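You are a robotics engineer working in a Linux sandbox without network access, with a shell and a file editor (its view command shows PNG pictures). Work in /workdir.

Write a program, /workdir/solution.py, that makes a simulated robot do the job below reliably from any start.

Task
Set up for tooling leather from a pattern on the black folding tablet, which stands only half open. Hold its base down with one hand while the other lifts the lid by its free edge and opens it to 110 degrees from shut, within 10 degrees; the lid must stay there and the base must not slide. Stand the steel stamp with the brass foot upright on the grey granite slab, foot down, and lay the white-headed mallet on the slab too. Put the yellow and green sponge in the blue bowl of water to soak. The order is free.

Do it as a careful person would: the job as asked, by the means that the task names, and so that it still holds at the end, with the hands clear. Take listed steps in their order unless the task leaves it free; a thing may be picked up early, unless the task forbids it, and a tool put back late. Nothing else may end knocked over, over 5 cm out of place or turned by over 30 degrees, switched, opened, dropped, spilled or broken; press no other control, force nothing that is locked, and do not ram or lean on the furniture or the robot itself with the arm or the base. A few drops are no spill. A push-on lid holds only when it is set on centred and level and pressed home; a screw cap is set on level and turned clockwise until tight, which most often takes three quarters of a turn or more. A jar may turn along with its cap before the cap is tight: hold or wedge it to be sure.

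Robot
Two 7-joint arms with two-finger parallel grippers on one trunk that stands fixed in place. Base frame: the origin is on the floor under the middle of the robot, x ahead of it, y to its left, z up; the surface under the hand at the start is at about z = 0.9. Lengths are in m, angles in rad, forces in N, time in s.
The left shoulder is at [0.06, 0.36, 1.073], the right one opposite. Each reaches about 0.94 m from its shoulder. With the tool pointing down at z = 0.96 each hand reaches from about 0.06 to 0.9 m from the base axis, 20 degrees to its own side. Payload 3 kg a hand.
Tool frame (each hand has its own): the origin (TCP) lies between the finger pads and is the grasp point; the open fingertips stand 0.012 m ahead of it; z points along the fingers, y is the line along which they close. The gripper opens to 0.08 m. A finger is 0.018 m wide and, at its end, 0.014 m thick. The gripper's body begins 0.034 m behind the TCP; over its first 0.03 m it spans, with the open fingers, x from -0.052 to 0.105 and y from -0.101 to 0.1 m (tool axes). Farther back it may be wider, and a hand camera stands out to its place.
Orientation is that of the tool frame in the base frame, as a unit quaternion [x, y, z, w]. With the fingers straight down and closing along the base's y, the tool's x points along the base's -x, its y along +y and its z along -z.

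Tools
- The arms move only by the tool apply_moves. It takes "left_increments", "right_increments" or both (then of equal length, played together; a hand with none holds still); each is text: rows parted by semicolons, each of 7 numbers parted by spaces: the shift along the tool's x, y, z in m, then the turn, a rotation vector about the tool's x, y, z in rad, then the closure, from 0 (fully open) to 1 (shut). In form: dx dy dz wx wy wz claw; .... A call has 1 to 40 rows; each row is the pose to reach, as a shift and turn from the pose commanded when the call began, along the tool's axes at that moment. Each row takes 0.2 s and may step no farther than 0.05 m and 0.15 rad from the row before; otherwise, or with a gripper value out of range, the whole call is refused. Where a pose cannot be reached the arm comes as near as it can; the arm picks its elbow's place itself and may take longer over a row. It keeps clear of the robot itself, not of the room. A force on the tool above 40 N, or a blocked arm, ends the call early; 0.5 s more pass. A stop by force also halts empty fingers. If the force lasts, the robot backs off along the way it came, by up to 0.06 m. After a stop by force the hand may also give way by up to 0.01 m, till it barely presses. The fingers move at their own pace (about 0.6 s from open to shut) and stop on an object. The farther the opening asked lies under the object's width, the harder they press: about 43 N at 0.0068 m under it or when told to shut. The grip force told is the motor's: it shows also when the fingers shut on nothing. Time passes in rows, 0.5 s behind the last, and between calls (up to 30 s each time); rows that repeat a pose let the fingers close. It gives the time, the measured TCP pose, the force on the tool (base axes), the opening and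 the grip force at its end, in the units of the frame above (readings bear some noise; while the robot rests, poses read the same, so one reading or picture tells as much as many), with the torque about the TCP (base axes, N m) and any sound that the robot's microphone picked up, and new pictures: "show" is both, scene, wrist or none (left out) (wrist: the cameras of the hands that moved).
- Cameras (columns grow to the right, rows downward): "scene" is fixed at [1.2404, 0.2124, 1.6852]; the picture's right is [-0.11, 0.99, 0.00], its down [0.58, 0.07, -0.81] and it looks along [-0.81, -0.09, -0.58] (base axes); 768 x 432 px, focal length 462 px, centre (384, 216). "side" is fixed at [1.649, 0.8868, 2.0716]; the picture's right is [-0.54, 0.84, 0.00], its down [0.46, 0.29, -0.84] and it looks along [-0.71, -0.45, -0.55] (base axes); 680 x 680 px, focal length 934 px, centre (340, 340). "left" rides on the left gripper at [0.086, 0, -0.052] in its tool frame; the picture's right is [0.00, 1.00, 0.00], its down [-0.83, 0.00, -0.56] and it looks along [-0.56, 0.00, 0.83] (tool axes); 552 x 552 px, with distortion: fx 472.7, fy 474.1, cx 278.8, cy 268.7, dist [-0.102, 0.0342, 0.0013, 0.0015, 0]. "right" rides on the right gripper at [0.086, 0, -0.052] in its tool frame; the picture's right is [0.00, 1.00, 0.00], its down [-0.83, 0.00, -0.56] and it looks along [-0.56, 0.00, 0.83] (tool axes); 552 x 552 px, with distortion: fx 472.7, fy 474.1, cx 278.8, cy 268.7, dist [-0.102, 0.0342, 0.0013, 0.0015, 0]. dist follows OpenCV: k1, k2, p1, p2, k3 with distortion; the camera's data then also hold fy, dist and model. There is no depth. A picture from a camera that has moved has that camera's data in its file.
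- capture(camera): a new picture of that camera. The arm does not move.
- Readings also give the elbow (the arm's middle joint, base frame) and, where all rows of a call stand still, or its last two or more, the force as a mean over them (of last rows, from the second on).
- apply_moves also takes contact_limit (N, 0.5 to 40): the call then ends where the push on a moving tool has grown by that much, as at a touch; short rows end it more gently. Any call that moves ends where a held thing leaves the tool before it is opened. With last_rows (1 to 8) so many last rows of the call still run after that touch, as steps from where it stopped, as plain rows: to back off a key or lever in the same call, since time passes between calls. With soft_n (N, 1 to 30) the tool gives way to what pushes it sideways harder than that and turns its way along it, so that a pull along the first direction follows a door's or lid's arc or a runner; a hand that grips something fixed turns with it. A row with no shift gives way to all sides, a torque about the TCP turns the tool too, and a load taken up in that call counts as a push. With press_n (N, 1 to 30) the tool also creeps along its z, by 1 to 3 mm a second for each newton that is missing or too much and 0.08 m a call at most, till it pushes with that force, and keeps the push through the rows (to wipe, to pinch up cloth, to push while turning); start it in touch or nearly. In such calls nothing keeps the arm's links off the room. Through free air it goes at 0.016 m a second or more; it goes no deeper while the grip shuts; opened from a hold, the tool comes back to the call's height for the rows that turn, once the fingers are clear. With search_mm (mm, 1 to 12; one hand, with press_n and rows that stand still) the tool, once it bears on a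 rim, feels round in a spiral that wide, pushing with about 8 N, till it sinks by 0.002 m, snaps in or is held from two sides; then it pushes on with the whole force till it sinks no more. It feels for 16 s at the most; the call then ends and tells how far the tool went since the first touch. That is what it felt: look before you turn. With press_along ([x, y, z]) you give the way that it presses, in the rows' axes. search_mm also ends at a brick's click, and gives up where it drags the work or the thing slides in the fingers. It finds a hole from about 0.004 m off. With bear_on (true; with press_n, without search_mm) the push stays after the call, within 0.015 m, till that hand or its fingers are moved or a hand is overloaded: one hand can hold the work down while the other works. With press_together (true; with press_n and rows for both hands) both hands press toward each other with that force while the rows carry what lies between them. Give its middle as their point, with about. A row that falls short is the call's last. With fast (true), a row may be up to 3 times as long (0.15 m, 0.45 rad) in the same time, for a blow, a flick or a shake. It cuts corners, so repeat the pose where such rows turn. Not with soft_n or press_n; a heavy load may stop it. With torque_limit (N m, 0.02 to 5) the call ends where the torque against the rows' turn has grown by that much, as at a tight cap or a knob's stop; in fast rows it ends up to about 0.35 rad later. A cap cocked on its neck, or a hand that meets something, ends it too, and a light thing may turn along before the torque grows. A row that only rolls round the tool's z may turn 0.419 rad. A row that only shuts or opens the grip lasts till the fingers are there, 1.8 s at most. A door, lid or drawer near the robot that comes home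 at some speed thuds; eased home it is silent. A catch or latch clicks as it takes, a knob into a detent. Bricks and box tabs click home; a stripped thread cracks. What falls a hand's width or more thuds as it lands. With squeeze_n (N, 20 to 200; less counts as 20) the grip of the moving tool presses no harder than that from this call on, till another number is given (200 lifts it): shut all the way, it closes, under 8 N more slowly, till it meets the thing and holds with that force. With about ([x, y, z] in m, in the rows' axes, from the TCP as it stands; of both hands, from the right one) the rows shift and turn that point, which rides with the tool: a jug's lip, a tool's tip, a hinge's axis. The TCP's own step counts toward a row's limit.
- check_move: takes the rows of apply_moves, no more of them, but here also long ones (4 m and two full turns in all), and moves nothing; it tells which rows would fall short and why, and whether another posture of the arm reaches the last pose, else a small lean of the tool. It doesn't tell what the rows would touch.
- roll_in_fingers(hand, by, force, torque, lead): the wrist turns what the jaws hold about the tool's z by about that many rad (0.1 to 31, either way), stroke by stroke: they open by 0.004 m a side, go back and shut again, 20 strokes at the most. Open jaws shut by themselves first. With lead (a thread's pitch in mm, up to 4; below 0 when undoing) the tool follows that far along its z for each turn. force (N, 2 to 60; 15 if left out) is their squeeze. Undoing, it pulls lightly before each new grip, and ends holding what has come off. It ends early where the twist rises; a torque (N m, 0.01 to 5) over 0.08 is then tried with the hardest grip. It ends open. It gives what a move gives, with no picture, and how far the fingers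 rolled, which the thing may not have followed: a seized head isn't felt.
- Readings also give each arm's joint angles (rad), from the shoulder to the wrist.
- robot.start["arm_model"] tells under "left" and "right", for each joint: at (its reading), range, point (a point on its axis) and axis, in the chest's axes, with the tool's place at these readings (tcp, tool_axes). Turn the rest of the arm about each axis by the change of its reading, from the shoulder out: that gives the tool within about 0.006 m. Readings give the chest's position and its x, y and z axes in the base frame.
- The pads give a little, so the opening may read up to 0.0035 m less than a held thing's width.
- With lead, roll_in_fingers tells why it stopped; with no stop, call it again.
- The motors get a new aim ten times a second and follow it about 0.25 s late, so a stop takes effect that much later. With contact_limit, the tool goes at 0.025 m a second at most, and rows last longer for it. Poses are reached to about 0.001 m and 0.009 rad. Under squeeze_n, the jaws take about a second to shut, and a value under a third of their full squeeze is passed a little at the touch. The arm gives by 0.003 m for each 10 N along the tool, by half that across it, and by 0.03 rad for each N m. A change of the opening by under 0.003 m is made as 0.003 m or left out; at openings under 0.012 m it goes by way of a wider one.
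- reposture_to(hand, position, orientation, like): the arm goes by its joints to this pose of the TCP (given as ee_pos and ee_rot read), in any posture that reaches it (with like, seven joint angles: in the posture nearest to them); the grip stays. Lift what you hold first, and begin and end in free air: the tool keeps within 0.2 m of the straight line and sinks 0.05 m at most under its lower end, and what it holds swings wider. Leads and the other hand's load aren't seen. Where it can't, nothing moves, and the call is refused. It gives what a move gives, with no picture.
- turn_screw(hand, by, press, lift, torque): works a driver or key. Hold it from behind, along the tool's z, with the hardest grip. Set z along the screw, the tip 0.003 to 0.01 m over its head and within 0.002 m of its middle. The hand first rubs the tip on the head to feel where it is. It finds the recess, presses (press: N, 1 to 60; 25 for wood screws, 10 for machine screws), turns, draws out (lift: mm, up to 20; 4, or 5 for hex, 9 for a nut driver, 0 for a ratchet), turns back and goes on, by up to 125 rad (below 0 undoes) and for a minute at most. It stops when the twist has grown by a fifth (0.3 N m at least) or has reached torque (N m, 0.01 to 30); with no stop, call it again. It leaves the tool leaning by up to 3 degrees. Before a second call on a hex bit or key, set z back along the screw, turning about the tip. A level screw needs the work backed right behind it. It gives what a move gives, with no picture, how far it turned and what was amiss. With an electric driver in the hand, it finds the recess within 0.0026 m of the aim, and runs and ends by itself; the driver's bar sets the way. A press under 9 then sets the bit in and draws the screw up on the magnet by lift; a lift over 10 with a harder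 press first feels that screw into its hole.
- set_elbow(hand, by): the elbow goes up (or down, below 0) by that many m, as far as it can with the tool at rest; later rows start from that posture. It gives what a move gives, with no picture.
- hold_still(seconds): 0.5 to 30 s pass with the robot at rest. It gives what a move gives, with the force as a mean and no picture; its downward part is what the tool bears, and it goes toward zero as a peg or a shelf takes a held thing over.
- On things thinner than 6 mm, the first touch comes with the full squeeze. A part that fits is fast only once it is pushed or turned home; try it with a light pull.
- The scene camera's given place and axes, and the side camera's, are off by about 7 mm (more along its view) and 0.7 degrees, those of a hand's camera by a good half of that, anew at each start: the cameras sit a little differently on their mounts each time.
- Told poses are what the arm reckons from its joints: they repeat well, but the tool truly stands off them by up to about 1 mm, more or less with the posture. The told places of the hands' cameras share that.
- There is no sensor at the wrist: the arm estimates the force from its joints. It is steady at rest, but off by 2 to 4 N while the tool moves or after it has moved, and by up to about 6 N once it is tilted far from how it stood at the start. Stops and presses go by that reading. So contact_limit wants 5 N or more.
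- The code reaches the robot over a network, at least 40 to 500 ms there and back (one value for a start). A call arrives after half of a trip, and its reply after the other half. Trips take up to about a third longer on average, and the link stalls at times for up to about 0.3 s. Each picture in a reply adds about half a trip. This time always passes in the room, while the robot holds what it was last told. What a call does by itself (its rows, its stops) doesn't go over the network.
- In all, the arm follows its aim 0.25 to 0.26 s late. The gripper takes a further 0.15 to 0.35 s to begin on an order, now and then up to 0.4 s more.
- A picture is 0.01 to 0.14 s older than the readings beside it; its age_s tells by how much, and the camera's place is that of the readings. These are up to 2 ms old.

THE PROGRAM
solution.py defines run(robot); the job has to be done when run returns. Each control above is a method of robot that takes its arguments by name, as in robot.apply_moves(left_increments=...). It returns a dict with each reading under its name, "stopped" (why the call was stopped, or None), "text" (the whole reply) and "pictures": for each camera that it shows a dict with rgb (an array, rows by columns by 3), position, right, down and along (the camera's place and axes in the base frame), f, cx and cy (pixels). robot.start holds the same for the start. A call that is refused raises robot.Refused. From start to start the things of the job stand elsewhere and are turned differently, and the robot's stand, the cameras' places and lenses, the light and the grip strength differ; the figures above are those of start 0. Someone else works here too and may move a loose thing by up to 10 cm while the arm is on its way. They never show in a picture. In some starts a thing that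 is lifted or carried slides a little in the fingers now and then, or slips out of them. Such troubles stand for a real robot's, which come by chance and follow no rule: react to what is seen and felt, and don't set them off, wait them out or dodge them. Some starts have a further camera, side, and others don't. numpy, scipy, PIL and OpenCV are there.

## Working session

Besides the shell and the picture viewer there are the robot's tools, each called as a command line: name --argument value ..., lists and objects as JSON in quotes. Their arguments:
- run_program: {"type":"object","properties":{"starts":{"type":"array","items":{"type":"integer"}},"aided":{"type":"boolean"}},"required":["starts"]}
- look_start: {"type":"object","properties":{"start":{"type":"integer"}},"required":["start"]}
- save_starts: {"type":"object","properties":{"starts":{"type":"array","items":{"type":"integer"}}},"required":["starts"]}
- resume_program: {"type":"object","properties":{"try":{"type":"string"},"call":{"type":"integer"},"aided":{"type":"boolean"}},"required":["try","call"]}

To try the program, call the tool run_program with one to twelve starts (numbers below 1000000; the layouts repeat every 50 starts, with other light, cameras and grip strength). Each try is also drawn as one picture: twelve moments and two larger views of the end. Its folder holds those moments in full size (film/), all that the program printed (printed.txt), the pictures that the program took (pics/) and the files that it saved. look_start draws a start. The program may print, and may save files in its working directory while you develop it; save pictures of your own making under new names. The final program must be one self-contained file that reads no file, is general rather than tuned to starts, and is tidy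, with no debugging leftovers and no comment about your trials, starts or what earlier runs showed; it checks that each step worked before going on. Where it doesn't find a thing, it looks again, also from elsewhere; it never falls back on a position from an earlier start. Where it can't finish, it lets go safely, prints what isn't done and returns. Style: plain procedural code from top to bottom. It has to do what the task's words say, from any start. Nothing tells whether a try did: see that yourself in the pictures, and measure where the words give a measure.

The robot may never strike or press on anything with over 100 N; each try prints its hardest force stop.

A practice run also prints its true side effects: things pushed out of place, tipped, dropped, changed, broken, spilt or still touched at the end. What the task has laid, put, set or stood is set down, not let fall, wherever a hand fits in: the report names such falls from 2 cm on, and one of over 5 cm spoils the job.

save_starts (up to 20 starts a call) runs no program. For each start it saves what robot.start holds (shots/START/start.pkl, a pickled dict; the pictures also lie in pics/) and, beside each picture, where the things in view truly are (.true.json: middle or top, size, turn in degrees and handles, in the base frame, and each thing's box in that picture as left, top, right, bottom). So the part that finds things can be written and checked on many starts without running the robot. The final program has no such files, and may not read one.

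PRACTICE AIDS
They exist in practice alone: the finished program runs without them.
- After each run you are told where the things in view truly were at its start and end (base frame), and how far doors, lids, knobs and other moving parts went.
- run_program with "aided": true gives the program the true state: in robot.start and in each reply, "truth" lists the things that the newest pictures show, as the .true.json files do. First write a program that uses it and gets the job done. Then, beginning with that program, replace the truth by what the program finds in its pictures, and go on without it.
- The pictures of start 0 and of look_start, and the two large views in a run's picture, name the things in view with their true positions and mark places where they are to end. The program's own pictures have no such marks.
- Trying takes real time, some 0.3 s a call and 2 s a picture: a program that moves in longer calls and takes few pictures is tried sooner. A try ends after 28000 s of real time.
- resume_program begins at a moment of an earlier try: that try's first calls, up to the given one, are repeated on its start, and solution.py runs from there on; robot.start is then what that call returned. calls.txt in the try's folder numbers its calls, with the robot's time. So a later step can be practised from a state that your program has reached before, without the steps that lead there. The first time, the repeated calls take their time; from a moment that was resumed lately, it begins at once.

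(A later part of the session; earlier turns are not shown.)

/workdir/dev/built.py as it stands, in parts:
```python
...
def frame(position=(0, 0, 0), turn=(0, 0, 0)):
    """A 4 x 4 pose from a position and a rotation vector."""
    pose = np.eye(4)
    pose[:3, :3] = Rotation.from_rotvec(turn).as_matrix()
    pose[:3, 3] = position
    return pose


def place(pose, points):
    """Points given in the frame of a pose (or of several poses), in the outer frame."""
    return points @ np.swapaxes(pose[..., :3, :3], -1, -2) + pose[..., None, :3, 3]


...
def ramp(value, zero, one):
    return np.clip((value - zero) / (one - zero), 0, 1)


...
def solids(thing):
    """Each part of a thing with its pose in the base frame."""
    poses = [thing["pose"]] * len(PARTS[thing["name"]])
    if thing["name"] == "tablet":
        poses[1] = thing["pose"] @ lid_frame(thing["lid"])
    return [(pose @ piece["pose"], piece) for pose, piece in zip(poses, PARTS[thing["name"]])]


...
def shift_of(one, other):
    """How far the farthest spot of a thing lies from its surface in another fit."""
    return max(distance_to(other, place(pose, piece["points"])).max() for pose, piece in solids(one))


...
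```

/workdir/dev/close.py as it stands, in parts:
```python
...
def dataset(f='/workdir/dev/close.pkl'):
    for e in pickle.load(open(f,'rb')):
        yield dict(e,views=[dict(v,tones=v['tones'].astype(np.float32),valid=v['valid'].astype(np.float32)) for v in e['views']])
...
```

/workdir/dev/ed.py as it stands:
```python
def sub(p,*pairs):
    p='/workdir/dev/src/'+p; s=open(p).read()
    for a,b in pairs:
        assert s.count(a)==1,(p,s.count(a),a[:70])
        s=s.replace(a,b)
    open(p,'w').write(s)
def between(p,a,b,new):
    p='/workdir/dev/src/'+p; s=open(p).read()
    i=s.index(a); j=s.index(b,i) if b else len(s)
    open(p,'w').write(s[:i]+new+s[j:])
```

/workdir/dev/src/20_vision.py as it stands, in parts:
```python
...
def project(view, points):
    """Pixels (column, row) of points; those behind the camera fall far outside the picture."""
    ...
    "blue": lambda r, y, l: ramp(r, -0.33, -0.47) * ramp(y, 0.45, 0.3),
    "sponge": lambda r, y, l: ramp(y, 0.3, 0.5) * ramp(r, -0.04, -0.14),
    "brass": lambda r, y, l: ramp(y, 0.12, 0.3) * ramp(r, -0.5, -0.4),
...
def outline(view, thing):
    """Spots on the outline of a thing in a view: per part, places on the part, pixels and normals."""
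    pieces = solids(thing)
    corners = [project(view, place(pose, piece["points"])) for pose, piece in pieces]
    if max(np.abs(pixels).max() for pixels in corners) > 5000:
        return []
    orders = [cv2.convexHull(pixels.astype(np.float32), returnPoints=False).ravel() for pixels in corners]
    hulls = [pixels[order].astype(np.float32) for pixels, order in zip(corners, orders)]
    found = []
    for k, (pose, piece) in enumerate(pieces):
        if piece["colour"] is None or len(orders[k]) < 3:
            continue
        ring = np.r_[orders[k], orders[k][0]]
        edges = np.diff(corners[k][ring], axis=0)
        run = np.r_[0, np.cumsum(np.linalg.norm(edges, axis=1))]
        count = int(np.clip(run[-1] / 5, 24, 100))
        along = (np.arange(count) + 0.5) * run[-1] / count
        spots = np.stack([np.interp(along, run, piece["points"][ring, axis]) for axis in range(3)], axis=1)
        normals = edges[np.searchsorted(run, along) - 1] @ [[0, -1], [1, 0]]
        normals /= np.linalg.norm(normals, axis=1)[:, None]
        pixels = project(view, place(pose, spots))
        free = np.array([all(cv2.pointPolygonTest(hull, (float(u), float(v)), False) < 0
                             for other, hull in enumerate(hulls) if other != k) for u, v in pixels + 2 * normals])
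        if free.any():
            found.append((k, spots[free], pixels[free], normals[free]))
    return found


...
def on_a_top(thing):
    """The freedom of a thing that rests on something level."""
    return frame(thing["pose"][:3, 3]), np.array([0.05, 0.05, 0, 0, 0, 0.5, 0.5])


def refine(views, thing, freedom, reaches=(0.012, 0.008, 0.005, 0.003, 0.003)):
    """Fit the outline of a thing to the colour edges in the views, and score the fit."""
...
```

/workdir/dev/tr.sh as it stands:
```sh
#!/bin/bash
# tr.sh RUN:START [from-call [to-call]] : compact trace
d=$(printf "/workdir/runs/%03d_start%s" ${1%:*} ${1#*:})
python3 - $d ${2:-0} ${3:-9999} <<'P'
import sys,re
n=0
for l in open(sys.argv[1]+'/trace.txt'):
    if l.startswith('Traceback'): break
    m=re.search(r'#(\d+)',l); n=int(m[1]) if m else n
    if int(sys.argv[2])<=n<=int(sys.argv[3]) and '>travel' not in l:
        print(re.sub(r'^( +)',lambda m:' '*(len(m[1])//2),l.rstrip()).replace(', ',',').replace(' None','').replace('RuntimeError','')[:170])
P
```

```bash
cd /workdir/dev; python - <<'P'
from ed import *
sub('20_vision.py',('"sponge": lambda r, y, l: ramp(y, 0.3, 0.5) * ramp(r, -0.04, -0.14),','"sponge": lambda r, y, l: ramp(y + 0.16 * ramp(r, -0.4, -0.5), 0.3, 0.48) * ramp(r, -0.04, -0.14),'))
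between('20_vision.py','    pieces = solids(thing)\n    corners','        ring = np.r_','''    pieces = solids(thing)
    corners = {k: project(view, place(pose, piece["points"])) for k, (pose, piece) in enumerate(pieces)}
    orders = {k: cv2.convexHull(pixels.astype(np.float32), returnPoints=False).ravel()
              for k, pixels in corners.items() if np.abs(pixels).max() < 5000}
    hulls = {k: corners[k][order].astype(np.float32) for k, order in orders.items()}
    found = []
    for k, (pose, piece) in enumerate(pieces):
        if piece["colour"] is None or len(orders.get(k, ())) < 3:
            continue
''')
sub('20_vision.py',('for other, hull in enumerate(hulls) if other != k)','for other, hull in hulls.items() if other != k)'))
P
cat > t7.py <<'P'
from close import *
rng=np.random.default_rng(0); R={}
for e in dataset():
    t=e['true'] or e['thing']; name=t['name']
    if e['true'] and np.linalg.norm(e['true']['pose'][:2,3]-e['thing']['pose'][:2,3])>0.02: t=e['thing']
    if name!='tablet' and abs(e['raw'].get('tilt',0))>20: continue
    a=rng.uniform(0,7); t0=dict(t,pose=frame([0.002*np.cos(a),0.002*np.sin(a),0])@t['pose'])
    f=refine(e['views'],t0,on_a_top(t0),(0.006,0.004,0.002,0.002))
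    bad=[]
    for d in (0.012,0.02,0.035,0.06,0.1):
        a=rng.uniform(0,7); t1=dict(t,pose=frame([d*np.cos(a),d*np.sin(a),0])@t['pose'])
        g=refine(e['views'],t1,on_a_top(t1),(0.006,0.004,0.002,0.002))
        bad.append('%.2f%s'%(g['score'],'*' if shift_of(g,t1)>0.008 or shift_of(g,t)<0.004 else ' '))
    R.setdefault(name,[]).append('%-9s %s  | %s'%(e['id'],err(f,t),' '.join(bad)))
for n in sys.argv[1:]: print('\n'.join(R[n]))
P
python t7.py mallet stamp tablet
```

```text
7:0#35    mal 0.86(+0.9 +1.8 -0.5)  | 0.88* 0.31  0.01  0.00  0.07 
7:0#38    mal 0.82(+0.6 +2.1 -0.6)  | 0.46  0.43* 0.27  0.04* 0.04 
7:0#58    mal 0.91(+1.8 +3.3 +0.2)  | 0.91* 0.50* 0.09* 0.06* 0.00 
7:0#61    mal 0.84(+1.4 +3.2 -0.0)  | 0.43  0.39  0.09* 0.07* 0.01 
7:2#34    mal 0.85(+0.2 +0.1 +0.0)  | 0.80* 0.31* 0.25  0.01  0.11 
7:2#37    mal 0.75(+0.4 -1.0 +0.2)  | 0.18  0.18* 0.28* 0.13  0.01 
7:2#53    mal 0.87(+0.0 +0.1 -0.1)  | 0.33* 0.21* 0.15  0.13  0.00 
7:17#34   mal 0.91(+0.3 +0.9 +0.3)  | 0.37* 0.08  0.08* 0.06  0.05 
7:17#37   mal 0.91(+0.2 +1.2 +0.3)  | 0.40  0.45  0.05* 0.14* 0.07*
7:17#59   mal 0.89(+0.7 +1.3 -0.5)  | 0.28* 0.57* 0.04  0.05  0.04*
7:17#62   mal 0.81(+0.6 +1.3 -0.4)  | 0.73* 0.07  0.48* 0.02  0.03*
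8:2#38    mal 0.89(+0.2 +0.1 +0.2)  | 0.81* 0.34* 0.01* 0.04* 0.07*
8:2#41    mal 0.73(+0.3 -1.4 +0.2)  | 0.31  0.27  0.23  0.01  0.00 
8:3#142   mal 0.88(-0.3 -0.9 -0.4)  | 0.84* 0.33  0.20* 0.07* 0.05*
8:3#145   mal 0.67(-0.2 -3.8 -0.4)  | 0.14* 0.21* 0.00  0.01  0.00 
8:5#37    mal 0.97(-0.3 +0.4 -0.2)  | 0.29* 0.08  0.01  0.30* 0.35*
8:5#40    mal 0.92(-0.5 +0.8 -0.2)  | 0.88* 0.11  0.31  0.05* 0.04*
8:6#37    mal 0.96(-0.1 +0.6 +0.0)  | 0.94* 0.53* 0.07  0.08* 0.01 
8:6#40    mal 0.91(+0.1 +1.2 -0.1)  | 0.40  0.39  0.51* 0.07* 0.12*
8:7#37    mal 0.85(+0.5 -0.2 -0.0)  | 0.56* 0.14* 0.09* 0.01* 0.01 
8:7#40    mal 0.92(-0.7 +0.3 -0.6)  | 0.50  0.49* 0.51* 0.13* 0.03*
8:8#38    mal 0.67(-0.6 -0.1 -0.7)  | 0.67* 0.30  0.13* 0.06* 0.05*
8:8#41    mal 0.53(-0.4 +0.4 -0.6)  | 0.53* 0.31  0.06* 0.00  0.00 
8:9#38    mal 0.81(-0.6 +0.1 +0.2)  | 0.35* 0.37  0.46* 0.01* 0.01*
8:9#41    mal 0.77(-0.8 -0.2 +0.2)  | 0.77* 0.18* 0.01* 0.00  0.05 
8:9#66    mal 0.81(-1.7 +1.3 -0.5)  | 0.52  0.37* 0.03  0.03  0.05*
8:9#69    mal 0.81(-1.4 +0.1 -0.0)  | 0.84* 0.08  0.06* 0.03  0.00 
8:10#37   mal 0.91(+0.8 -0.9 -0.2)  | 0.82* 0.60* 0.17* 0.08* 0.00 
8:10#40   mal 0.88(+0.4 -0.5 +0.0)  | 0.58  0.41  0.06* 0.00  0.02 
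8:10#70   mal 0.76(+0.8 -0.9 -0.3)  | 0.44* 0.14  0.36  0.01  0.06*
8:10#73   mal 0.78(-0.4 -0.4 +0.4)  | 0.42  0.11  0.09* 0.18  0.06 
8:15#191  mal 0.73(+0.6 +0.0 +0.2)  | 0.66* 0.18* 0.24  0.00  0.00 
8:15#194  mal 0.69(+1.3 +0.4 +0.0)  | 0.69* 0.48* 0.10* 0.09* 0.12 
7:0#84    sta 0.83(+0.6 +1.6)  | 0.12  0.03  0.04  0.01  0.01 
7:0#87    sta 0.56(+1.1 +1.2)  | 0.06  0.08  0.07* 0.03  0.00 
7:2#91    sta 0.73(+1.5 +1.9)  | 0.15  0.06  0.08  0.00  0.00 
7:2#94    sta 0.59(+0.9 +1.8)  | 0.13  0.07  0.02  0.03  0.00 
7:3#36    sta 0.79(+1.1 -1.6)  | 0.10  0.22* 0.03  0.00  0.00 
7:3#39    sta 0.53(+1.1 -1.7)  | 0.46  0.11  0.00  0.00  0.00 
7:17#82   sta 0.68(+0.6 +1.1)  | 0.61* 0.07  0.00  0.00  0.00 
7:17#85   sta 0.55(+1.1 +0.8)  | 0.14  0.06  0.10  0.07* 0.00 
8:2#104   sta 0.70(+1.4 -0.2)  | 0.49* 0.07* 0.05  0.00  0.00 
8:2#107   sta 0.56(+1.7 +0.1)  | 0.16  0.07  0.04  0.00  0.00 
8:3#36    sta 0.66(-0.5 -0.9)  | 0.09  0.08  0.00  0.00  0.00 
8:3#39    sta 0.56(-0.9 -1.2)  | 0.18  0.10  0.01  0.00  0.00 
8:5#64    sta 0.91(+2.5 +0.5)  | 0.19  0.10  0.03  0.01  0.07 
8:5#67    sta 0.73(+2.4 +0.9)  | 0.11  0.03  0.01  0.00  0.00 
8:6#64    sta 0.59(+1.9 -0.8)  | 0.34  0.24  0.06* 0.06  0.00 
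8:6#67    sta 0.51(+2.0 -0.7)  | 0.40* 0.10  0.04  0.01  0.00 
8:6#88    sta 0.48(+1.6 -1.1)  | 0.13  0.09  0.10* 0.01  0.00 
8:7#64    sta 0.63(+0.6 -0.9)  | 0.32  0.04  0.04* 0.05  0.00 
8:7#67    sta 0.52(+0.7 -0.8)  | 0.18  0.29  0.02  0.01  0.00 
8:7#215   sta 0.63(-0.0 -1.5)  | 0.14  0.18  0.00  0.03  0.00 
8:7#218   sta 0.53(+0.3 -1.4)  | 0.10  0.18  0.13  0.00  0.00 
8:8#86    sta 0.74(-1.3 -0.1)  | 0.47* 0.04  0.00  0.00  0.00 
8:8#89    sta 0.66(-1.4 -0.2)  | 0.20* 0.08  0.06  0.00  0.00 
8:9#89    sta 0.63(-1.6 -1.1)  | 0.21  0.06  0.04* 0.00  0.00 
8:9#92    sta 0.53(-1.9 -1.0)  | 0.14  0.05* 0.00  0.00  0.12 
8:9#128   sta 0.65(-1.5 -1.3)  | 0.29  0.04  0.02  0.00  0.00 
8:10#94   sta 0.65(+0.2 -1.5)  | 0.10  0.12  0.11  0.00  0.00 
8:10#97   sta 0.64(+0.1 -1.2)  | 0.25  0.23  0.00  0.17  0.00 
8:15#37   sta 0.59(+1.0 -0.4)  | 0.10  0.03  0.03  0.00  0.00 
8:15#40   sta 0.46(+1.0 +0.5)  | 0.45* 0.06  0.00  0.07* 0.22*
8:15#58   sta 0.49(+1.3 -0.3)  | 0.20  0.06  0.21  0.00  0.00 
7:17#242  tab 0.91(+1.9 -0.6 -0.1 L59.3)  | 0.80* 0.19* 0.41* 0.36* 0.36 
8:2#190   tab 0.92(+0.6 -1.2 +0.2 L59.8)  | 0.92* 0.15  0.02* 0.14* 0.06 
8:3#122   tab 0.76(+1.5 -1.2 -0.1 L59.6)  | 0.13  0.11* 0.05  0.19* 0.08 
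8:5#163   tab 0.83(-3.7 +0.7 +0.4 L58.9)  | 0.76* 0.77* 0.13  0.07* 0.17*
8:6#183   tab 0.82(-3.0 -0.3 +0.8 L59.2)  | 0.68* 0.10* 0.56  0.15* 0.25*
8:7#197   tab 0.90(-2.3 +0.4 +0.3 L59.7)  | 0.65* 0.16* 0.20* 0.05* 0.07*
8:8#227   tab 0.90(-1.9 +0.0 +0.3 L59.9)  | 0.91* 0.89* 0.24  0.19* 0.09 
8:9#202   tab 0.78(-1.7 +0.3 +0.4 L59.5)  | 0.78* 0.48  0.05  0.47* 0.24*
8:10#148  tab 0.86(-0.2 +0.5 +0.5 L59.7)  | 0.83* 0.24* 0.57  0.01  0.11*
8:15#125  tab 0.88(-1.4 +0.6 +0.3 L60.1)  | 0.26  0.03  0.03* 0.06  0.01*
8:15#148  tab 0.90(-1.1 +0.9 +0.4 L60.0)  | 0.31* 0.21  0.03* 0.03* 0.14 
8:15#171  tab 0.90(-1.6 +0.3 +0.2 L59.9)  | 0.62* 0.62  0.02  0.03  0.01 
```

```bash
cd /workdir/dev; sed -i 's/(0.006,0.004,0.002,0.002)/RE/g; s/^rng=/RE=(0.014,0.01,0.007,0.004,0.002,0.002)\nrng=/' t7.py; python t7.py mallet stamp tablet sponge | awk '{print}' | cut -c1-100 | awk 'NR%2==1 || /tab/'; ./tr.sh 8:8 86 106; cat /workdir/solution.py | head -60
```

```text
7:0#35    mal 0.86(+1.0 +1.8 -0.5)  | 0.86* 0.86* 0.32* 0.08* 0.07*
7:0#58    mal 0.91(+1.8 +3.3 +0.2)  | 0.91* 0.91* 0.73* 0.06* 0.00 
7:2#34    mal 0.85(+0.5 -0.1 +0.2)  | 0.85* 0.33* 0.27* 0.01  0.16*
7:2#53    mal 0.87(+0.3 +0.2 -0.0)  | 0.87* 0.34* 0.18* 0.26* 0.00 
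7:17#37   mal 0.91(+0.3 +1.2 +0.3)  | 0.91* 0.91* 0.22* 0.13* 0.28*
7:17#62   mal 0.85(+0.5 +1.4 -0.5)  | 0.85* 0.83* 0.53* 0.03* 0.03*
8:2#41    mal 0.74(+0.4 -1.5 +0.2)  | 0.34* 0.26* 0.21  0.10* 0.02*
8:3#145   mal 0.63(-0.2 -4.3 -0.4)  | 0.63* 0.23* 0.07* 0.01* 0.00*
8:5#40    mal 0.92(-0.6 +0.7 -0.3)  | 0.92* 0.92* 0.41* 0.27* 0.01*
8:6#40    mal 0.91(+0.1 +1.2 -0.1)  | 0.91* 0.90* 0.87* 0.10* 0.12*
8:7#40    mal 0.92(-0.7 +0.3 -0.6)  | 0.92* 0.92* 0.51* 0.10* 0.05*
8:8#41    mal 0.52(-0.4 +0.4 -0.6)  | 0.52* 0.30  0.36* 0.06* 0.00 
8:9#41    mal 0.77(-0.8 -0.2 +0.2)  | 0.77* 0.77* 0.38* 0.12* 0.19*
8:9#69    mal 0.80(-1.8 +0.9 -0.5)  | 0.78* 0.79* 0.46* 0.02* 0.02*
8:10#40   mal 0.88(+0.4 -0.5 +0.0)  | 0.88* 0.41  0.12* 0.01  0.01 
8:10#73   mal 0.79(-0.2 -0.5 +0.3)  | 0.79* 0.78* 0.00* 0.18  0.20*
8:15#194  mal 0.70(+1.2 +0.4 +0.0)  | 0.69* 0.66* 0.40* 0.34* 0.11*
7:0#87    sta 0.57(+1.0 +1.4)  | 0.61* 0.09  0.08* 0.03  0.00 
7:2#94    sta 0.60(+1.1 +1.8)  | 0.61* 0.22* 0.02* 0.00  0.00 
7:3#39    sta 0.58(+0.8 -2.1)  | 0.58* 0.09  0.01* 0.03  0.00 
7:17#85   sta 0.52(+1.1 +1.1)  | 0.14  0.06  0.14* 0.12* 0.00 
8:2#107   sta 0.56(+1.7 -0.1)  | 0.55* 0.14* 0.05  0.12* 0.00 
8:3#39    sta 0.56(-0.9 -1.2)  | 0.52* 0.11  0.02* 0.00  0.00 
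8:5#67    sta 0.74(+2.4 +0.9)  | 0.69* 0.67* 0.02  0.16* 0.25*
8:6#67    sta 0.51(+2.0 -0.7)  | 0.51* 0.10  0.15* 0.01  0.00 
8:7#64    sta 0.67(+0.8 -0.7)  | 0.67* 0.11* 0.22* 0.05  0.00 
8:7#215   sta 0.64(+0.0 -1.5)  | 0.61* 0.17  0.14* 0.03  0.00 
8:8#86    sta 0.73(-1.3 -0.2)  | 0.73* 0.33* 0.08* 0.00  0.00 
8:9#89    sta 0.63(-1.9 -1.0)  | 0.62* 0.05* 0.07* 0.00  0.00 
8:9#128   sta 0.64(-1.8 -1.1)  | 0.63* 0.10* 0.02  0.00  0.00 
8:10#97   sta 0.64(+0.1 -1.3)  | 0.23  0.21  0.07* 0.15* 0.00 
8:15#40   sta 0.47(+1.1 +0.3)  | 0.46* 0.10* 0.00  0.08* 0.26*
7:17#242  tab 0.91(+1.9 -0.6 -0.1 L59.3)  | 0.91* 0.44* 0.68* 0.43* 0.38*
8:2#190   tab 0.89(+0.1 -1.4 +0.2 L59.9)  | 0.89* 0.15  0.15* 0.14* 0.12*
8:3#122   tab 0.76(+1.5 -1.2 -0.1 L59.6)  | 0.76* 0.16* 0.53* 0.19* 0.10*
8:5#163   tab 0.83(-3.9 +0.1 +0.4 L58.9)  | 0.81* 0.82* 0.40* 0.21* 0.43*
8:6#183   tab 0.77(-3.8 -0.2 +0.8 L59.1)  | 0.77* 0.64* 0.56  0.19* 0.33*
8:7#197   tab 0.90(-2.8 +0.6 +0.1 L59.7)  | 0.90* 0.29* 0.20* 0.06* 0.08 
8:8#227   tab 0.89(-1.9 +0.0 +0.3 L59.9)  | 0.89* 0.89* 0.63* 0.50* 0.12*
8:9#202   tab 0.81(-2.2 +0.6 -0.1 L59.5)  | 0.81* 0.81* 0.24* 0.47* 0.34*
8:10#148  tab 0.86(-0.2 +0.5 +0.5 L59.7)  | 0.86* 0.60* 0.61  0.14* 0.29*
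8:15#125  tab 0.88(-1.5 +0.7 +0.3 L60.1)  | 0.26  0.79* 0.59* 0.20* 0.00*
8:15#148  tab 0.89(-1.3 +0.9 +0.4 L60.1)  | 0.89* 0.22  0.22* 0.07* 0.16*
8:15#171  tab 0.89(-1.8 +0.6 +0.2 L60.0)  | 0.80* 0.85* 0.04* 0.16* 0.05*
7:0#110   spo 0.92(+0.5 +1.8 +0.4)  | 0.92* 0.89* 0.92* 0.02  0.00 
7:0#149   spo 1.00(+0.9 +1.1 -0.1)  | 1.00* 0.27  0.23* 0.00  0.00 
7:2#116   spo 0.96(+0.1 -0.1 +0.0)  | 0.96* 0.86* 0.26* 0.04* 0.00 
7:3#60    spo 0.95(+0.1 -0.0 +0.2)  | 0.95* 0.95* 0.94* 0.00  0.06*
7:3#88    spo 0.99(+1.6 -0.2 -0.1)  | 0.99* 0.99* 0.21* 0.00  0.12*
7:17#105  spo 0.92(+0.2 -0.1 -0.5)  | 0.92* 0.92* 0.25* 0.01* 0.04*
7:17#131  spo 0.93(+1.2 +0.2 +0.8)  | 0.93* 0.94* 0.25* 0.01  0.00 
8:2#131   spo 0.96(+0.2 -0.3 +0.3)  | 0.96* 0.96* 0.21* 0.02  0.08*
8:2#158   spo 0.99(+0.7 -0.7 +0.3)  | 0.99* 0.99* 0.20* 0.43* 0.00 
8:3#62    spo 0.98(-0.2 -0.9 +0.2)  | 0.98* 0.98* 0.33* 0.02* 0.20*
8:3#90    spo 0.99(-1.0 -0.9 -0.2)  | 0.99* 0.99* 0.21* 0.02  0.00 
8:5#92    spo 0.97(-0.3 -1.6 +0.3)  | 0.97* 0.97* 0.22* 0.01  0.05*
8:5#141   spo 0.88(-0.2 -1.8 +0.2)  | 0.88* 0.89* 0.88* 0.00  0.02 
8:5#185   spo 0.97(-0.2 +2.2 +0.3)  | 0.97* 0.96* 0.27* 0.05* 0.00 
8:6#129   spo 0.87(-0.5 +0.8 -0.2)  | 0.87* 0.82* 0.40* 0.02  0.01 
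8:6#155   spo 0.96(+0.7 +1.3 +0.3)  | 0.96* 0.96* 0.39* 0.01* 0.00 
8:7#134   spo 0.71(-0.1 +0.5 -0.8)  | 0.71* 0.72* 0.31* 0.11* 0.00 
8:7#269   spo 1.00(-2.3 -0.7 -0.7)  | 1.00* 1.00* 0.48* 0.16* 0.00 
8:8#171   spo 0.96(+0.9 -0.6 +0.2)  | 0.96* 0.34* 0.45* 0.34* 0.02*
8:8#198   spo 0.97(-2.5 +0.1 -0.2)  | 0.97* 0.97* 0.19* 0.33* 0.00 
8:9#147   spo 0.94(-0.0 +0.3 -0.3)  | 0.94* 0.94* 0.44* 0.00  0.05 
8:9#173   spo 1.00(+0.3 +1.0 +0.2)  | 1.00* 1.00* 0.23* 0.00  0.01 
8:10#118  spo 0.94(-0.6 -0.5 +0.2)  | 0.94* 0.94* 0.01  0.14* 0.00 
8:15#92   spo 0.94(+0.8 -0.5 +0.4)  | 0.93* 0.34* 0.59* 0.00  0.00 
  <refine #86 <stamp 0.73 P[0.3218,0.1927,0.9][0.0,0.0,-3.3]>
  <follow #87 r [0.3212,0.1921,1.018] F[0.3,0.7,0.2] w0.06 g0.1
  <refine #89 <stamp 0.66 P[0.3216,0.1927,0.9][0.0,0.0,-2.3]>
  <follow #90 r [0.3215,0.1929,0.978] F[-0.1,1.4,0.0] w0.06 g0.1
  <set_opening #91 0.0146 r [0.3215,0.1929,0.978] F[0.1,1.3,-0.1] w0.0146 g42.1
   <refine #93 <stamp 0.50 P[0.3193,0.1923,0.9031][-0.1,0.9,-2.5]>
  <seen_in_hand #93 [P[0.0022,-0.0005,0.0749][10.8,-178.8,-0.1],0.5000]
 <follow #94 r [0.3217,0.1933,1.0027] F[-0.1,2.3,-2.7] w0.0146 g41.7
 >look_in_hand #94 t=174.4
   <refine #96 <stamp 0.50 P[0.3187,0.1924,0.9287][-0.1,1.3,-2.5]>
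  <seen_in_hand #96 [P[0.0031,-0.0007,0.074][10.8,-178.4,-0.1],0.5000]
 >carry #96 t=175.4  [A(96,4,4),A(96,)] 0.0350
  <follow #97 r [0.5373,0.173,1.0518] F[-0.2,-0.5,-0.4] w0.0144 g41.4
 <carry #97 P[0.5371,0.1719,0.94][0.0,0.0,-0.1]  cpu 3.2
 >look_in_hand #97 t=182.4
   <refine #99 <stamp 0.49 P[0.5334,0.1721,0.9717][-0.4,1.6,-0.3]>
  <seen_in_hand #99 [P[0.0046,0.0001,0.0802][10.7,-177.6,-0.2],0.4909]
 >set_down #99 t=183.4  P[0.5371,0.1719,0.94][0.0,0.0,-0.1] False
  <follow #100 r [0.5384,0.1711,1.0437] F[0.5,0.3,-1.1] w0.0146 g41.8
  <feel_down #101 True r [0.5384,0.1715,1.0226] F[-1.3,1.0,-1.7] w0.0146 g41.9
  >let_go #101 t=188.1  0.0600
   <set_opening #102 0.0600 r [0.5379,0.1715,1.0229] F[-0.6,0.6,0.2] w0.06 g0.0
   <follow #103 r [0.537,0.1714,1.082] F[0.3,-1.5,-3.4] w0.06 g0.1
 <refine #105 <stamp 0.10 P[0.5353,0.1713,0.94][0.0,0.0,0.3]>
 >find_again #105 t=192.9  stamp right
   <follow #106 r [0.4565,0.0828,1.2511] F[0.6,1.3,-0.4] w0.06 g0.0
import numpy as np, cv2
def tr(r,name):
    t=r.get('truth') or []
    for x in (t['things'] if isinstance(t,dict) else t):
        if x['name']==name: return x['centre']
def run(robot):
    r=robot.start
    h='right' if r['right_ee_pos'][2]<1.1 else 'left'
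    name='rosette stamp' if h=='right' else 'casing sponge'
    def mv(dz,w,n=3,dy=0,dx=0):
        r=robot.apply_moves(**{h+'_increments':';'.join('%f %f %f 0 0 0 %f'%(dx*(i+1)/n,dy*(i+1)/n,dz*(i+1)/n,1-w/0.08) for i in range(n))},show='wrist')
        print(dz,w,r[h+'_ee_pos'],r[h+'_gripper_width'],r[h+'_wrist_force'],tr(r,name))
    if h=='right':
        for w in (0.02,0.03,0.04,0.06,0.08): mv(0,w)
        mv(-0.008,0.08); mv(-0.008,0.08); mv(0.016,0.08)
    else:
        for k in range(6): mv(-0.008,0.068)
        mv(0,0.08); mv(0,0.08)
```

```bash
cd /workdir; cat > dev/probe.py <<'P'
import numpy as np
def tr(r,name):
    for x in r.get('truth') or []:
        if x['name']==name: return x['centre'],x.get('tilt')
def run(robot):
    r=robot.start; h='right'; name='rosette stamp'
    def mv(dz,w,n=3,dy=0,dx=0,wz=0,wy=0,**k):
        r=robot.apply_moves(**{h+'_increments':';'.join('%f %f %f 0 %f %f %f'%(dx*(i+1)/n,dy*(i+1)/n,dz*(i+1)/n,wy*(i+1)/n,wz*(i+1)/n,1-w/0.08) for i in range(n))},show='wrist',**k)
        print(dz,w,r[h+'_ee_pos'],r[h+'_gripper_width'],r[h+'_grip_force'],r[h+'_wrist_force'],tr(r,name),r['stopped'])
    EXP
P
sed 's/EXP/mv(0,0.022); mv(0.003,0.022); mv(0.003,0.022); mv(0.003,0.022); mv(0,0.05); mv(0,0.05,dy=0.004)/' dev/probe.py > solution.py
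```

```text
(no output)
```

resume_program --try "008_start8" --call 101 --aided true

```text
start 8: the program ran to its end; ended at 196 s after 6 calls; force stops 0; side effects: stamp rose is still touched; picture: runs/011_start8/film.png
truly, at the start (base frame, m): keyboard tablet middle [0.35, -0.1, 0.913], turned -90.0 degrees; tablet lid middle [0.309, -0.1, 1.02], turned to 59.8 degrees (shut 0.0, open 126.0); rosette stamp middle [0.323, 0.193, 0.949], turned 48.0 degrees; granite tooling slab top [0.605, 0.275, 0.94], turned -90.0 degrees; tooling mallet middle [0.632, -0.179, 0.919], turned 67.0 degrees; casing sponge middle [0.438, -0.609, 0.916]; casing bowl middle [0.348, 0.488, 0.929], turned -99.0 degrees; control key middle [0.41, -0.188, 0.913], slid to -0.0 (shut 0.0, open 0.002); function key middle [0.41, -0.205, 0.913], slid to -0.0 (shut 0.0, open 0.002); alt key middle [0.41, -0.171, 0.913], slid to -0.0 (shut 0.0, open 0.002); command key middle [0.41, -0.152, 0.913], slid to -0.0 (shut 0.0, open 0.002); shift key middle [0.392, -0.197, 0.913], slid to -0.0 (shut 0.0, open 0.002); z key middle [0.392, -0.171, 0.913], slid to -0.0 (shut 0.0, open 0.002); x key middle [0.392, -0.154, 0.913], slid to -0.0 (shut 0.0, open 0.002); c key middle [0.392, -0.136, 0.913], slid to -0.0 (shut 0.0, open 0.002); space key middle [0.41, -0.099, 0.913], slid to -0.0 (shut 0.0, open 0.002)
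truly, at the end (base frame, m): keyboard tablet middle [0.35, -0.1, 0.913], turned -90.0 degrees; tablet lid middle [0.309, -0.1, 1.02], turned to 59.8 degrees (shut 0.0, open 126.0); rosette stamp middle [0.539, 0.164, 0.991], turned 52.0 degrees; granite tooling slab top [0.605, 0.275, 0.94], turned -90.0 degrees; tooling mallet middle [0.663, 0.27, 0.959], turned 101.0 degrees; casing sponge middle [0.438, -0.609, 0.916]; casing bowl middle [0.348, 0.488, 0.929], turned -99.0 degrees; granite tooling slab middle [0.605, 0.275, 0.92], turned -90.0 degrees; felt buffing block middle [0.575, 0.065, 0.916], turned -15.0 degrees; wallet middle [0.715, 0.065, 0.909], turned 10.0 degrees; forward arrow key middle [0.41, 0.005, 0.913], slid to -0.0 (shut 0.0, open 0.002); slash key middle [0.392, 0.003, 0.913], slid to -0.0 (shut 0.0, open 0.002); down arrow key middle [0.41, -0.013, 0.913], slid to -0.0 (shut 0.0, open 0.002); up arrow key middle [0.392, -0.016, 0.913], slid to -0.0 (shut 0.0, open 0.002); backward arrow key middle [0.41, -0.03, 0.913], slid to -0.0 (shut 0.0, open 0.002); dot key middle [0.392, -0.033, 0.913], slid to -0.0 (shut 0.0, open 0.002)
truly, parts that move: tablet lid turns from 0 (shut) to 126 (open) degrees: 59.8 at the start, 59.8 to 59.8 on the way, 59.8 at the end; control key slides from 0 (shut) to 2 (open) mm: -0 at the start, -0 to -0 on the way, -0 at the end; function key slides from 0 (shut) to 2 (open) mm: -0 at the start, -0 to -0 on the way, -0 at the end; alt key slides from 0 (shut) to 2 (open) mm: -0 at the start, -0 to -0 on the way, -0 at the end; command key slides from 0 (shut) to 2 (open) mm: -0 at the start, -0 to -0 on the way, -0 at the end; shift key slides from 0 (shut) to 2 (open) mm: -0 at the start, -0 to -0 on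 the way, -0 at the end; z key slides from 0 (shut) to 2 (open) mm: -0 at the start, -0 to -0 on the way, -0 at the end; x key slides from 0 (shut) to 2 (open) mm: -0 at the start, -0 to -0 on the way, -0 at the end
0 0.022 [0.5383, 0.1717, 1.0229] 0.0216 0.4 [-0.3, 0.4, 0.2] ([0.538, 0.169, 0.99], 2) None
0.003 0.022 [0.5383, 0.172, 1.0228] 0.0216 0.0 [-0.5, 0.5, 5.2] ([0.538, 0.17, 0.99], 2) None
0.003 0.022 [0.5384, 0.1717, 1.0228] 0.0216 0.0 [0.7, 0.6, 10.2] ([0.538, 0.169, 0.99], 2) None
0.003 0.022 [0.5384, 0.1723, 1.0228] 0.0216 0.1 [1.3, 0.2, 14.9] ([0.538, 0.17, 0.99], 2) None
0 0.05 [0.5384, 0.1721, 1.0228] 0.0496 0.1 [0.1, 0.0, 0.7] ([0.539, 0.162, 0.992], 11) None
0 0.05 [0.5381, 0.1757, 1.0224] 0.0496 0.4 [-0.1, -0.5, 16.9] ([0.539, 0.164, 0.991], 8) None
```

```bash
cd /workdir; ls runs/011_start8/pics runs/009_start8/pics | head -40; python - <<'P'
import cv2,glob,numpy as np
f=sorted(glob.glob('runs/011_start8/pics/*right.png'))
ims=[cv2.imread(x) for x in f]
print(len(ims))
sel=[ims[0],ims[-2]]
cv2.imwrite('dev/m.png',np.hstack([cv2.resize(i[200:552,60:492],None,fx=1.8,fy=1.8) for i in sel]))
P
```

```text
runs/009_start8/pics:
125_right.json
125_right.png
126_right.json
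126_right.png
127_right.json
127_right.png
129_right.json
129_right.png
130_right.json
130_right.png
131_right.json
131_right.png
132_right.json
132_right.png
133_right.json
133_right.png

runs/011_start8/pics:
126_right.json
126_right.png
127_right.json
127_right.png
128_right.json
128_right.png
129_right.json
129_right.png
130_right.json
130_right.png
132_right.json
132_right.png
6
```

View /workdir/dev/m.png

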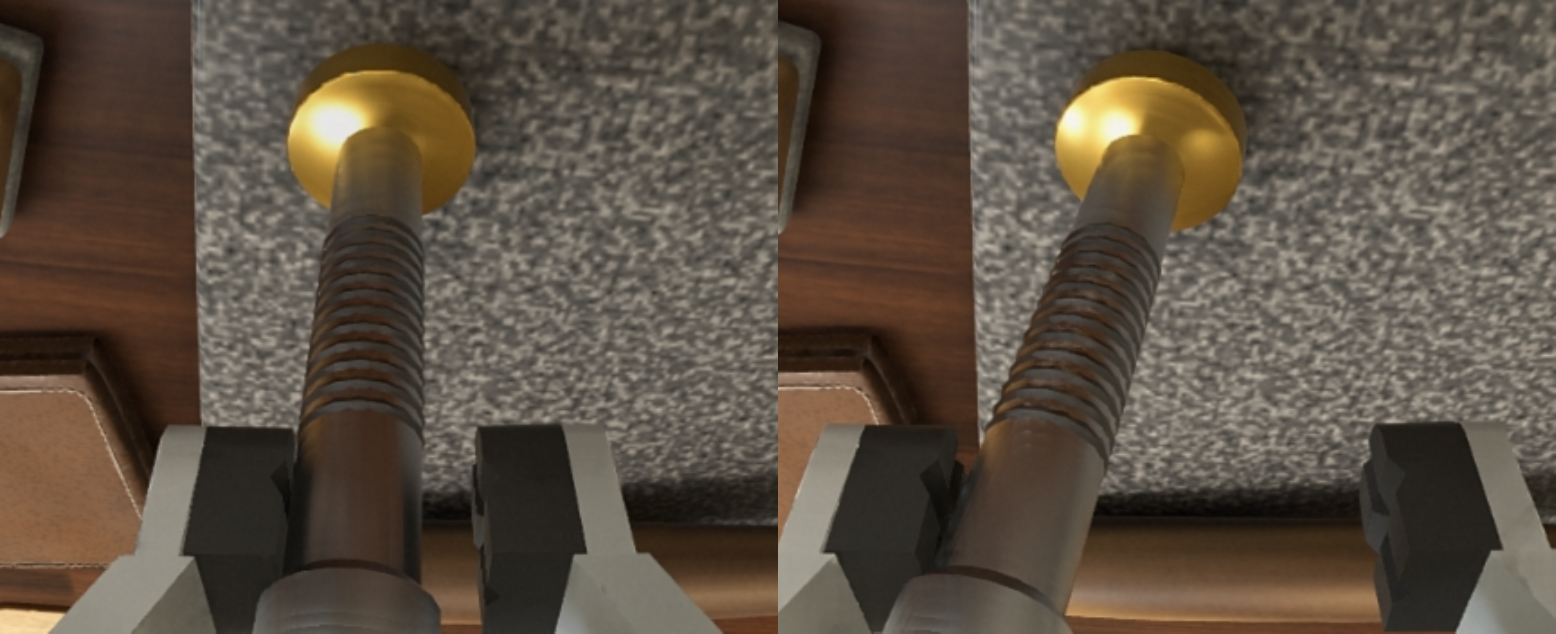

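```bash
cd /workdir; sed 's/EXP/mv(0,0.0,squeeze_n=20); mv(0.005,0.0); mv(0.005,0.0); mv(0.005,0.0);mv(0.005,0.0); mv(0,0.02); mv(0,0.035); mv(0,0.02); mv(0.008,0.02); mv(0.008,0.02);mv(0.006,0.02); mv(0,0.035); mv(0,0.02,dx=0.004); mv(0,0.02,dx=-0.008); mv(0,0.02,dx=0.004); mv(0,0.035); mv(0,0.02,wz=0.4);mv(0,0.02,wz=-0.4); mv(0,0.035)/' dev/probe.py > solution.py
```

```text
(no output)
```

resume_program --try "008_start8" --call 101 --aided true

```text
start 8: the program ran to its end; ended at 217 s after 19 calls; force stops 1, the hardest at 40 N; side effects: stamp rose is still touched; picture: runs/012_start8/film.png
truly, at the start (base frame, m): keyboard tablet middle [0.35, -0.1, 0.913], turned -90.0 degrees; tablet lid middle [0.309, -0.1, 1.02], turned to 59.8 degrees (shut 0.0, open 126.0); rosette stamp middle [0.323, 0.193, 0.949], turned 48.0 degrees; granite tooling slab top [0.605, 0.275, 0.94], turned -90.0 degrees; tooling mallet middle [0.632, -0.179, 0.919], turned 67.0 degrees; casing sponge middle [0.438, -0.609, 0.916]; casing bowl middle [0.348, 0.488, 0.929], turned -99.0 degrees; control key middle [0.41, -0.188, 0.913], slid to -0.0 (shut 0.0, open 0.002); function key middle [0.41, -0.205, 0.913], slid to -0.0 (shut 0.0, open 0.002); alt key middle [0.41, -0.171, 0.913], slid to -0.0 (shut 0.0, open 0.002); command key middle [0.41, -0.152, 0.913], slid to -0.0 (shut 0.0, open 0.002); shift key middle [0.392, -0.197, 0.913], slid to -0.0 (shut 0.0, open 0.002); z key middle [0.392, -0.171, 0.913], slid to -0.0 (shut 0.0, open 0.002); x key middle [0.392, -0.154, 0.913], slid to -0.0 (shut 0.0, open 0.002); c key middle [0.392, -0.136, 0.913], slid to -0.0 (shut 0.0, open 0.002); space key middle [0.41, -0.099, 0.913], slid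 to -0.0 (shut 0.0, open 0.002)
truly, at the end (base frame, m): keyboard tablet middle [0.35, -0.1, 0.913], turned -90.0 degrees; tablet lid middle [0.309, -0.1, 1.02], turned to 59.8 degrees (shut 0.0, open 126.0); rosette stamp middle [0.54, 0.172, 0.989], turned 52.0 degrees; granite tooling slab top [0.605, 0.275, 0.94], turned -90.0 degrees; tooling mallet middle [0.663, 0.27, 0.959], turned 101.0 degrees; casing sponge middle [0.438, -0.609, 0.916]; casing bowl middle [0.348, 0.488, 0.929], turned -99.0 degrees; felt buffing block middle [0.575, 0.065, 0.916], turned -15.0 degrees; granite tooling slab middle [0.605, 0.275, 0.92], turned -90.0 degrees; wallet middle [0.715, 0.065, 0.909], turned 10.0 degrees; forward arrow key middle [0.41, 0.005, 0.913], slid to -0.0 (shut 0.0, open 0.002); slash key middle [0.392, 0.003, 0.913], slid to -0.0 (shut 0.0, open 0.002); down arrow key middle [0.41, -0.013, 0.913], slid to -0.0 (shut 0.0, open 0.002); up arrow key middle [0.392, -0.016, 0.913], slid to -0.0 (shut 0.0, open 0.002); backward arrow key middle [0.41, -0.03, 0.913], slid to -0.0 (shut 0.0, open 0.002); dot key middle [0.392, -0.033, 0.913], slid to -0.0 (shut 0.0, open 0.002)
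truly, parts that move: tablet lid turns from 0 (shut) to 126 (open) degrees: 59.8 at the start, 59.8 to 59.8 on the way, 59.8 at the end; control key slides from 0 (shut) to 2 (open) mm: -0 at the start, -0 to -0 on the way, -0 at the end; function key slides from 0 (shut) to 2 (open) mm: -0 at the start, -0 to -0 on the way, -0 at the end; alt key slides from 0 (shut) to 2 (open) mm: -0 at the start, -0 to -0 on the way, -0 at the end; command key slides from 0 (shut) to 2 (open) mm: -0 at the start, -0 to -0 on the way, -0 at the end; shift key slides from 0 (shut) to 2 (open) mm: -0 at the start, -0 to -0 on the way, -0 at the end; z key slides from 0 (shut) to 2 (open) mm: -0 at the start, -0 to -0 on the way, -0 at the end; x key slides from 0 (shut) to 2 (open) mm: -0 at the start, -0 to -0 on the way, -0 at the end
0 0.0 [0.5383, 0.1717, 1.0227] 0.0146 21.6 [-1.1, 1.2, 0.0] ([0.538, 0.172, 0.99], 1) None
0.005 0.0 [0.5381, 0.1716, 1.0228] 0.0146 21.1 [-1.9, -0.3, 7.0] ([0.537, 0.172, 0.99], 1) None
0.005 0.0 [0.5381, 0.1717, 1.0227] 0.0146 21.2 [-1.7, -0.9, 15.6] ([0.538, 0.172, 0.99], 1) None
0.005 0.0 [0.5385, 0.1719, 1.0227] 0.0146 21.6 [-0.4, -0.9, 23.6] ([0.538, 0.172, 0.99], 1) None
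0.005 0.0 [0.5389, 0.1722, 1.0223] 0.0146 21.0 [-0.7, -1.2, 32.1] ([0.538, 0.172, 0.99], 1) None
0 0.02 [0.5401, 0.1722, 1.0225] 0.0196 0.0 [-1.1, 0.6, 1.1] ([0.539, 0.171, 0.99], 2) None
0 0.035 [0.54, 0.1722, 1.0227] 0.0346 0.1 [-0.9, 0.4, 1.3] ([0.539, 0.167, 0.991], 7) None
0 0.02 [0.5399, 0.1723, 1.0225] 0.0196 0.1 [-0.8, 0.3, -0.3] ([0.539, 0.17, 0.99], 1) None
0.008 0.02 [0.5384, 0.1718, 1.0046] 0.0196 0.1 [0.1, -0.8, 3.7] ([0.54, 0.171, 0.99], 0) stopped in row 3 (right hand): the force on the tool passed its limit at 40 N (the readings are from after the stop); the commanded pose is now the measured one
0.008 0.02 [0.5389, 0.1728, 1.0046] 0.0196 0.1 [-1.0, -2.5, 14.4] ([0.54, 0.172, 0.99], 1) None
0.006 0.02 [0.5393, 0.1727, 1.0045] 0.0196 0.1 [-1.9, -3.4, 24.0] ([0.54, 0.172, 0.99], 0) None
0 0.035 [0.5398, 0.173, 1.0045] 0.0356 0.1 [1.1, 0.8, -0.8] ([0.54, 0.171, 0.989], 0) None
0 0.02 [0.5373, 0.1722, 1.0046] 0.0196 0.0 [3.9, 0.8, 23.1] ([0.538, 0.171, 0.99], 1) None
0 0.02 [0.5414, 0.1741, 1.0051] 0.0196 0.0 [-4.9, -1.9, 22.7] ([0.54, 0.172, 0.99], 1) None
0 0.02 [0.5399, 0.1733, 1.0045] 0.0196 0.0 [-0.6, -0.5, 21.2] ([0.54, 0.172, 0.989], 0) None
0 0.035 [0.5397, 0.1734, 1.0046] 0.0356 0.0 [-0.3, 1.1, 0.0] ([0.54, 0.171, 0.989], 0) None
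0 0.02 [0.5406, 0.1724, 1.0048] 0.0196 0.1 [0.6, -2.2, 23.1] ([0.539, 0.172, 0.99], 0) None
0 0.02 [0.5391, 0.174, 1.0045] 0.0196 0.4 [-0.9, -0.8, 24.1] ([0.54, 0.172, 0.989], 0) None
0 0.035 [0.5401, 0.1743, 1.0046] 0.0356 0.1 [0.4, -0.6, 0.5] ([0.54, 0.172, 0.989], 0) None
```

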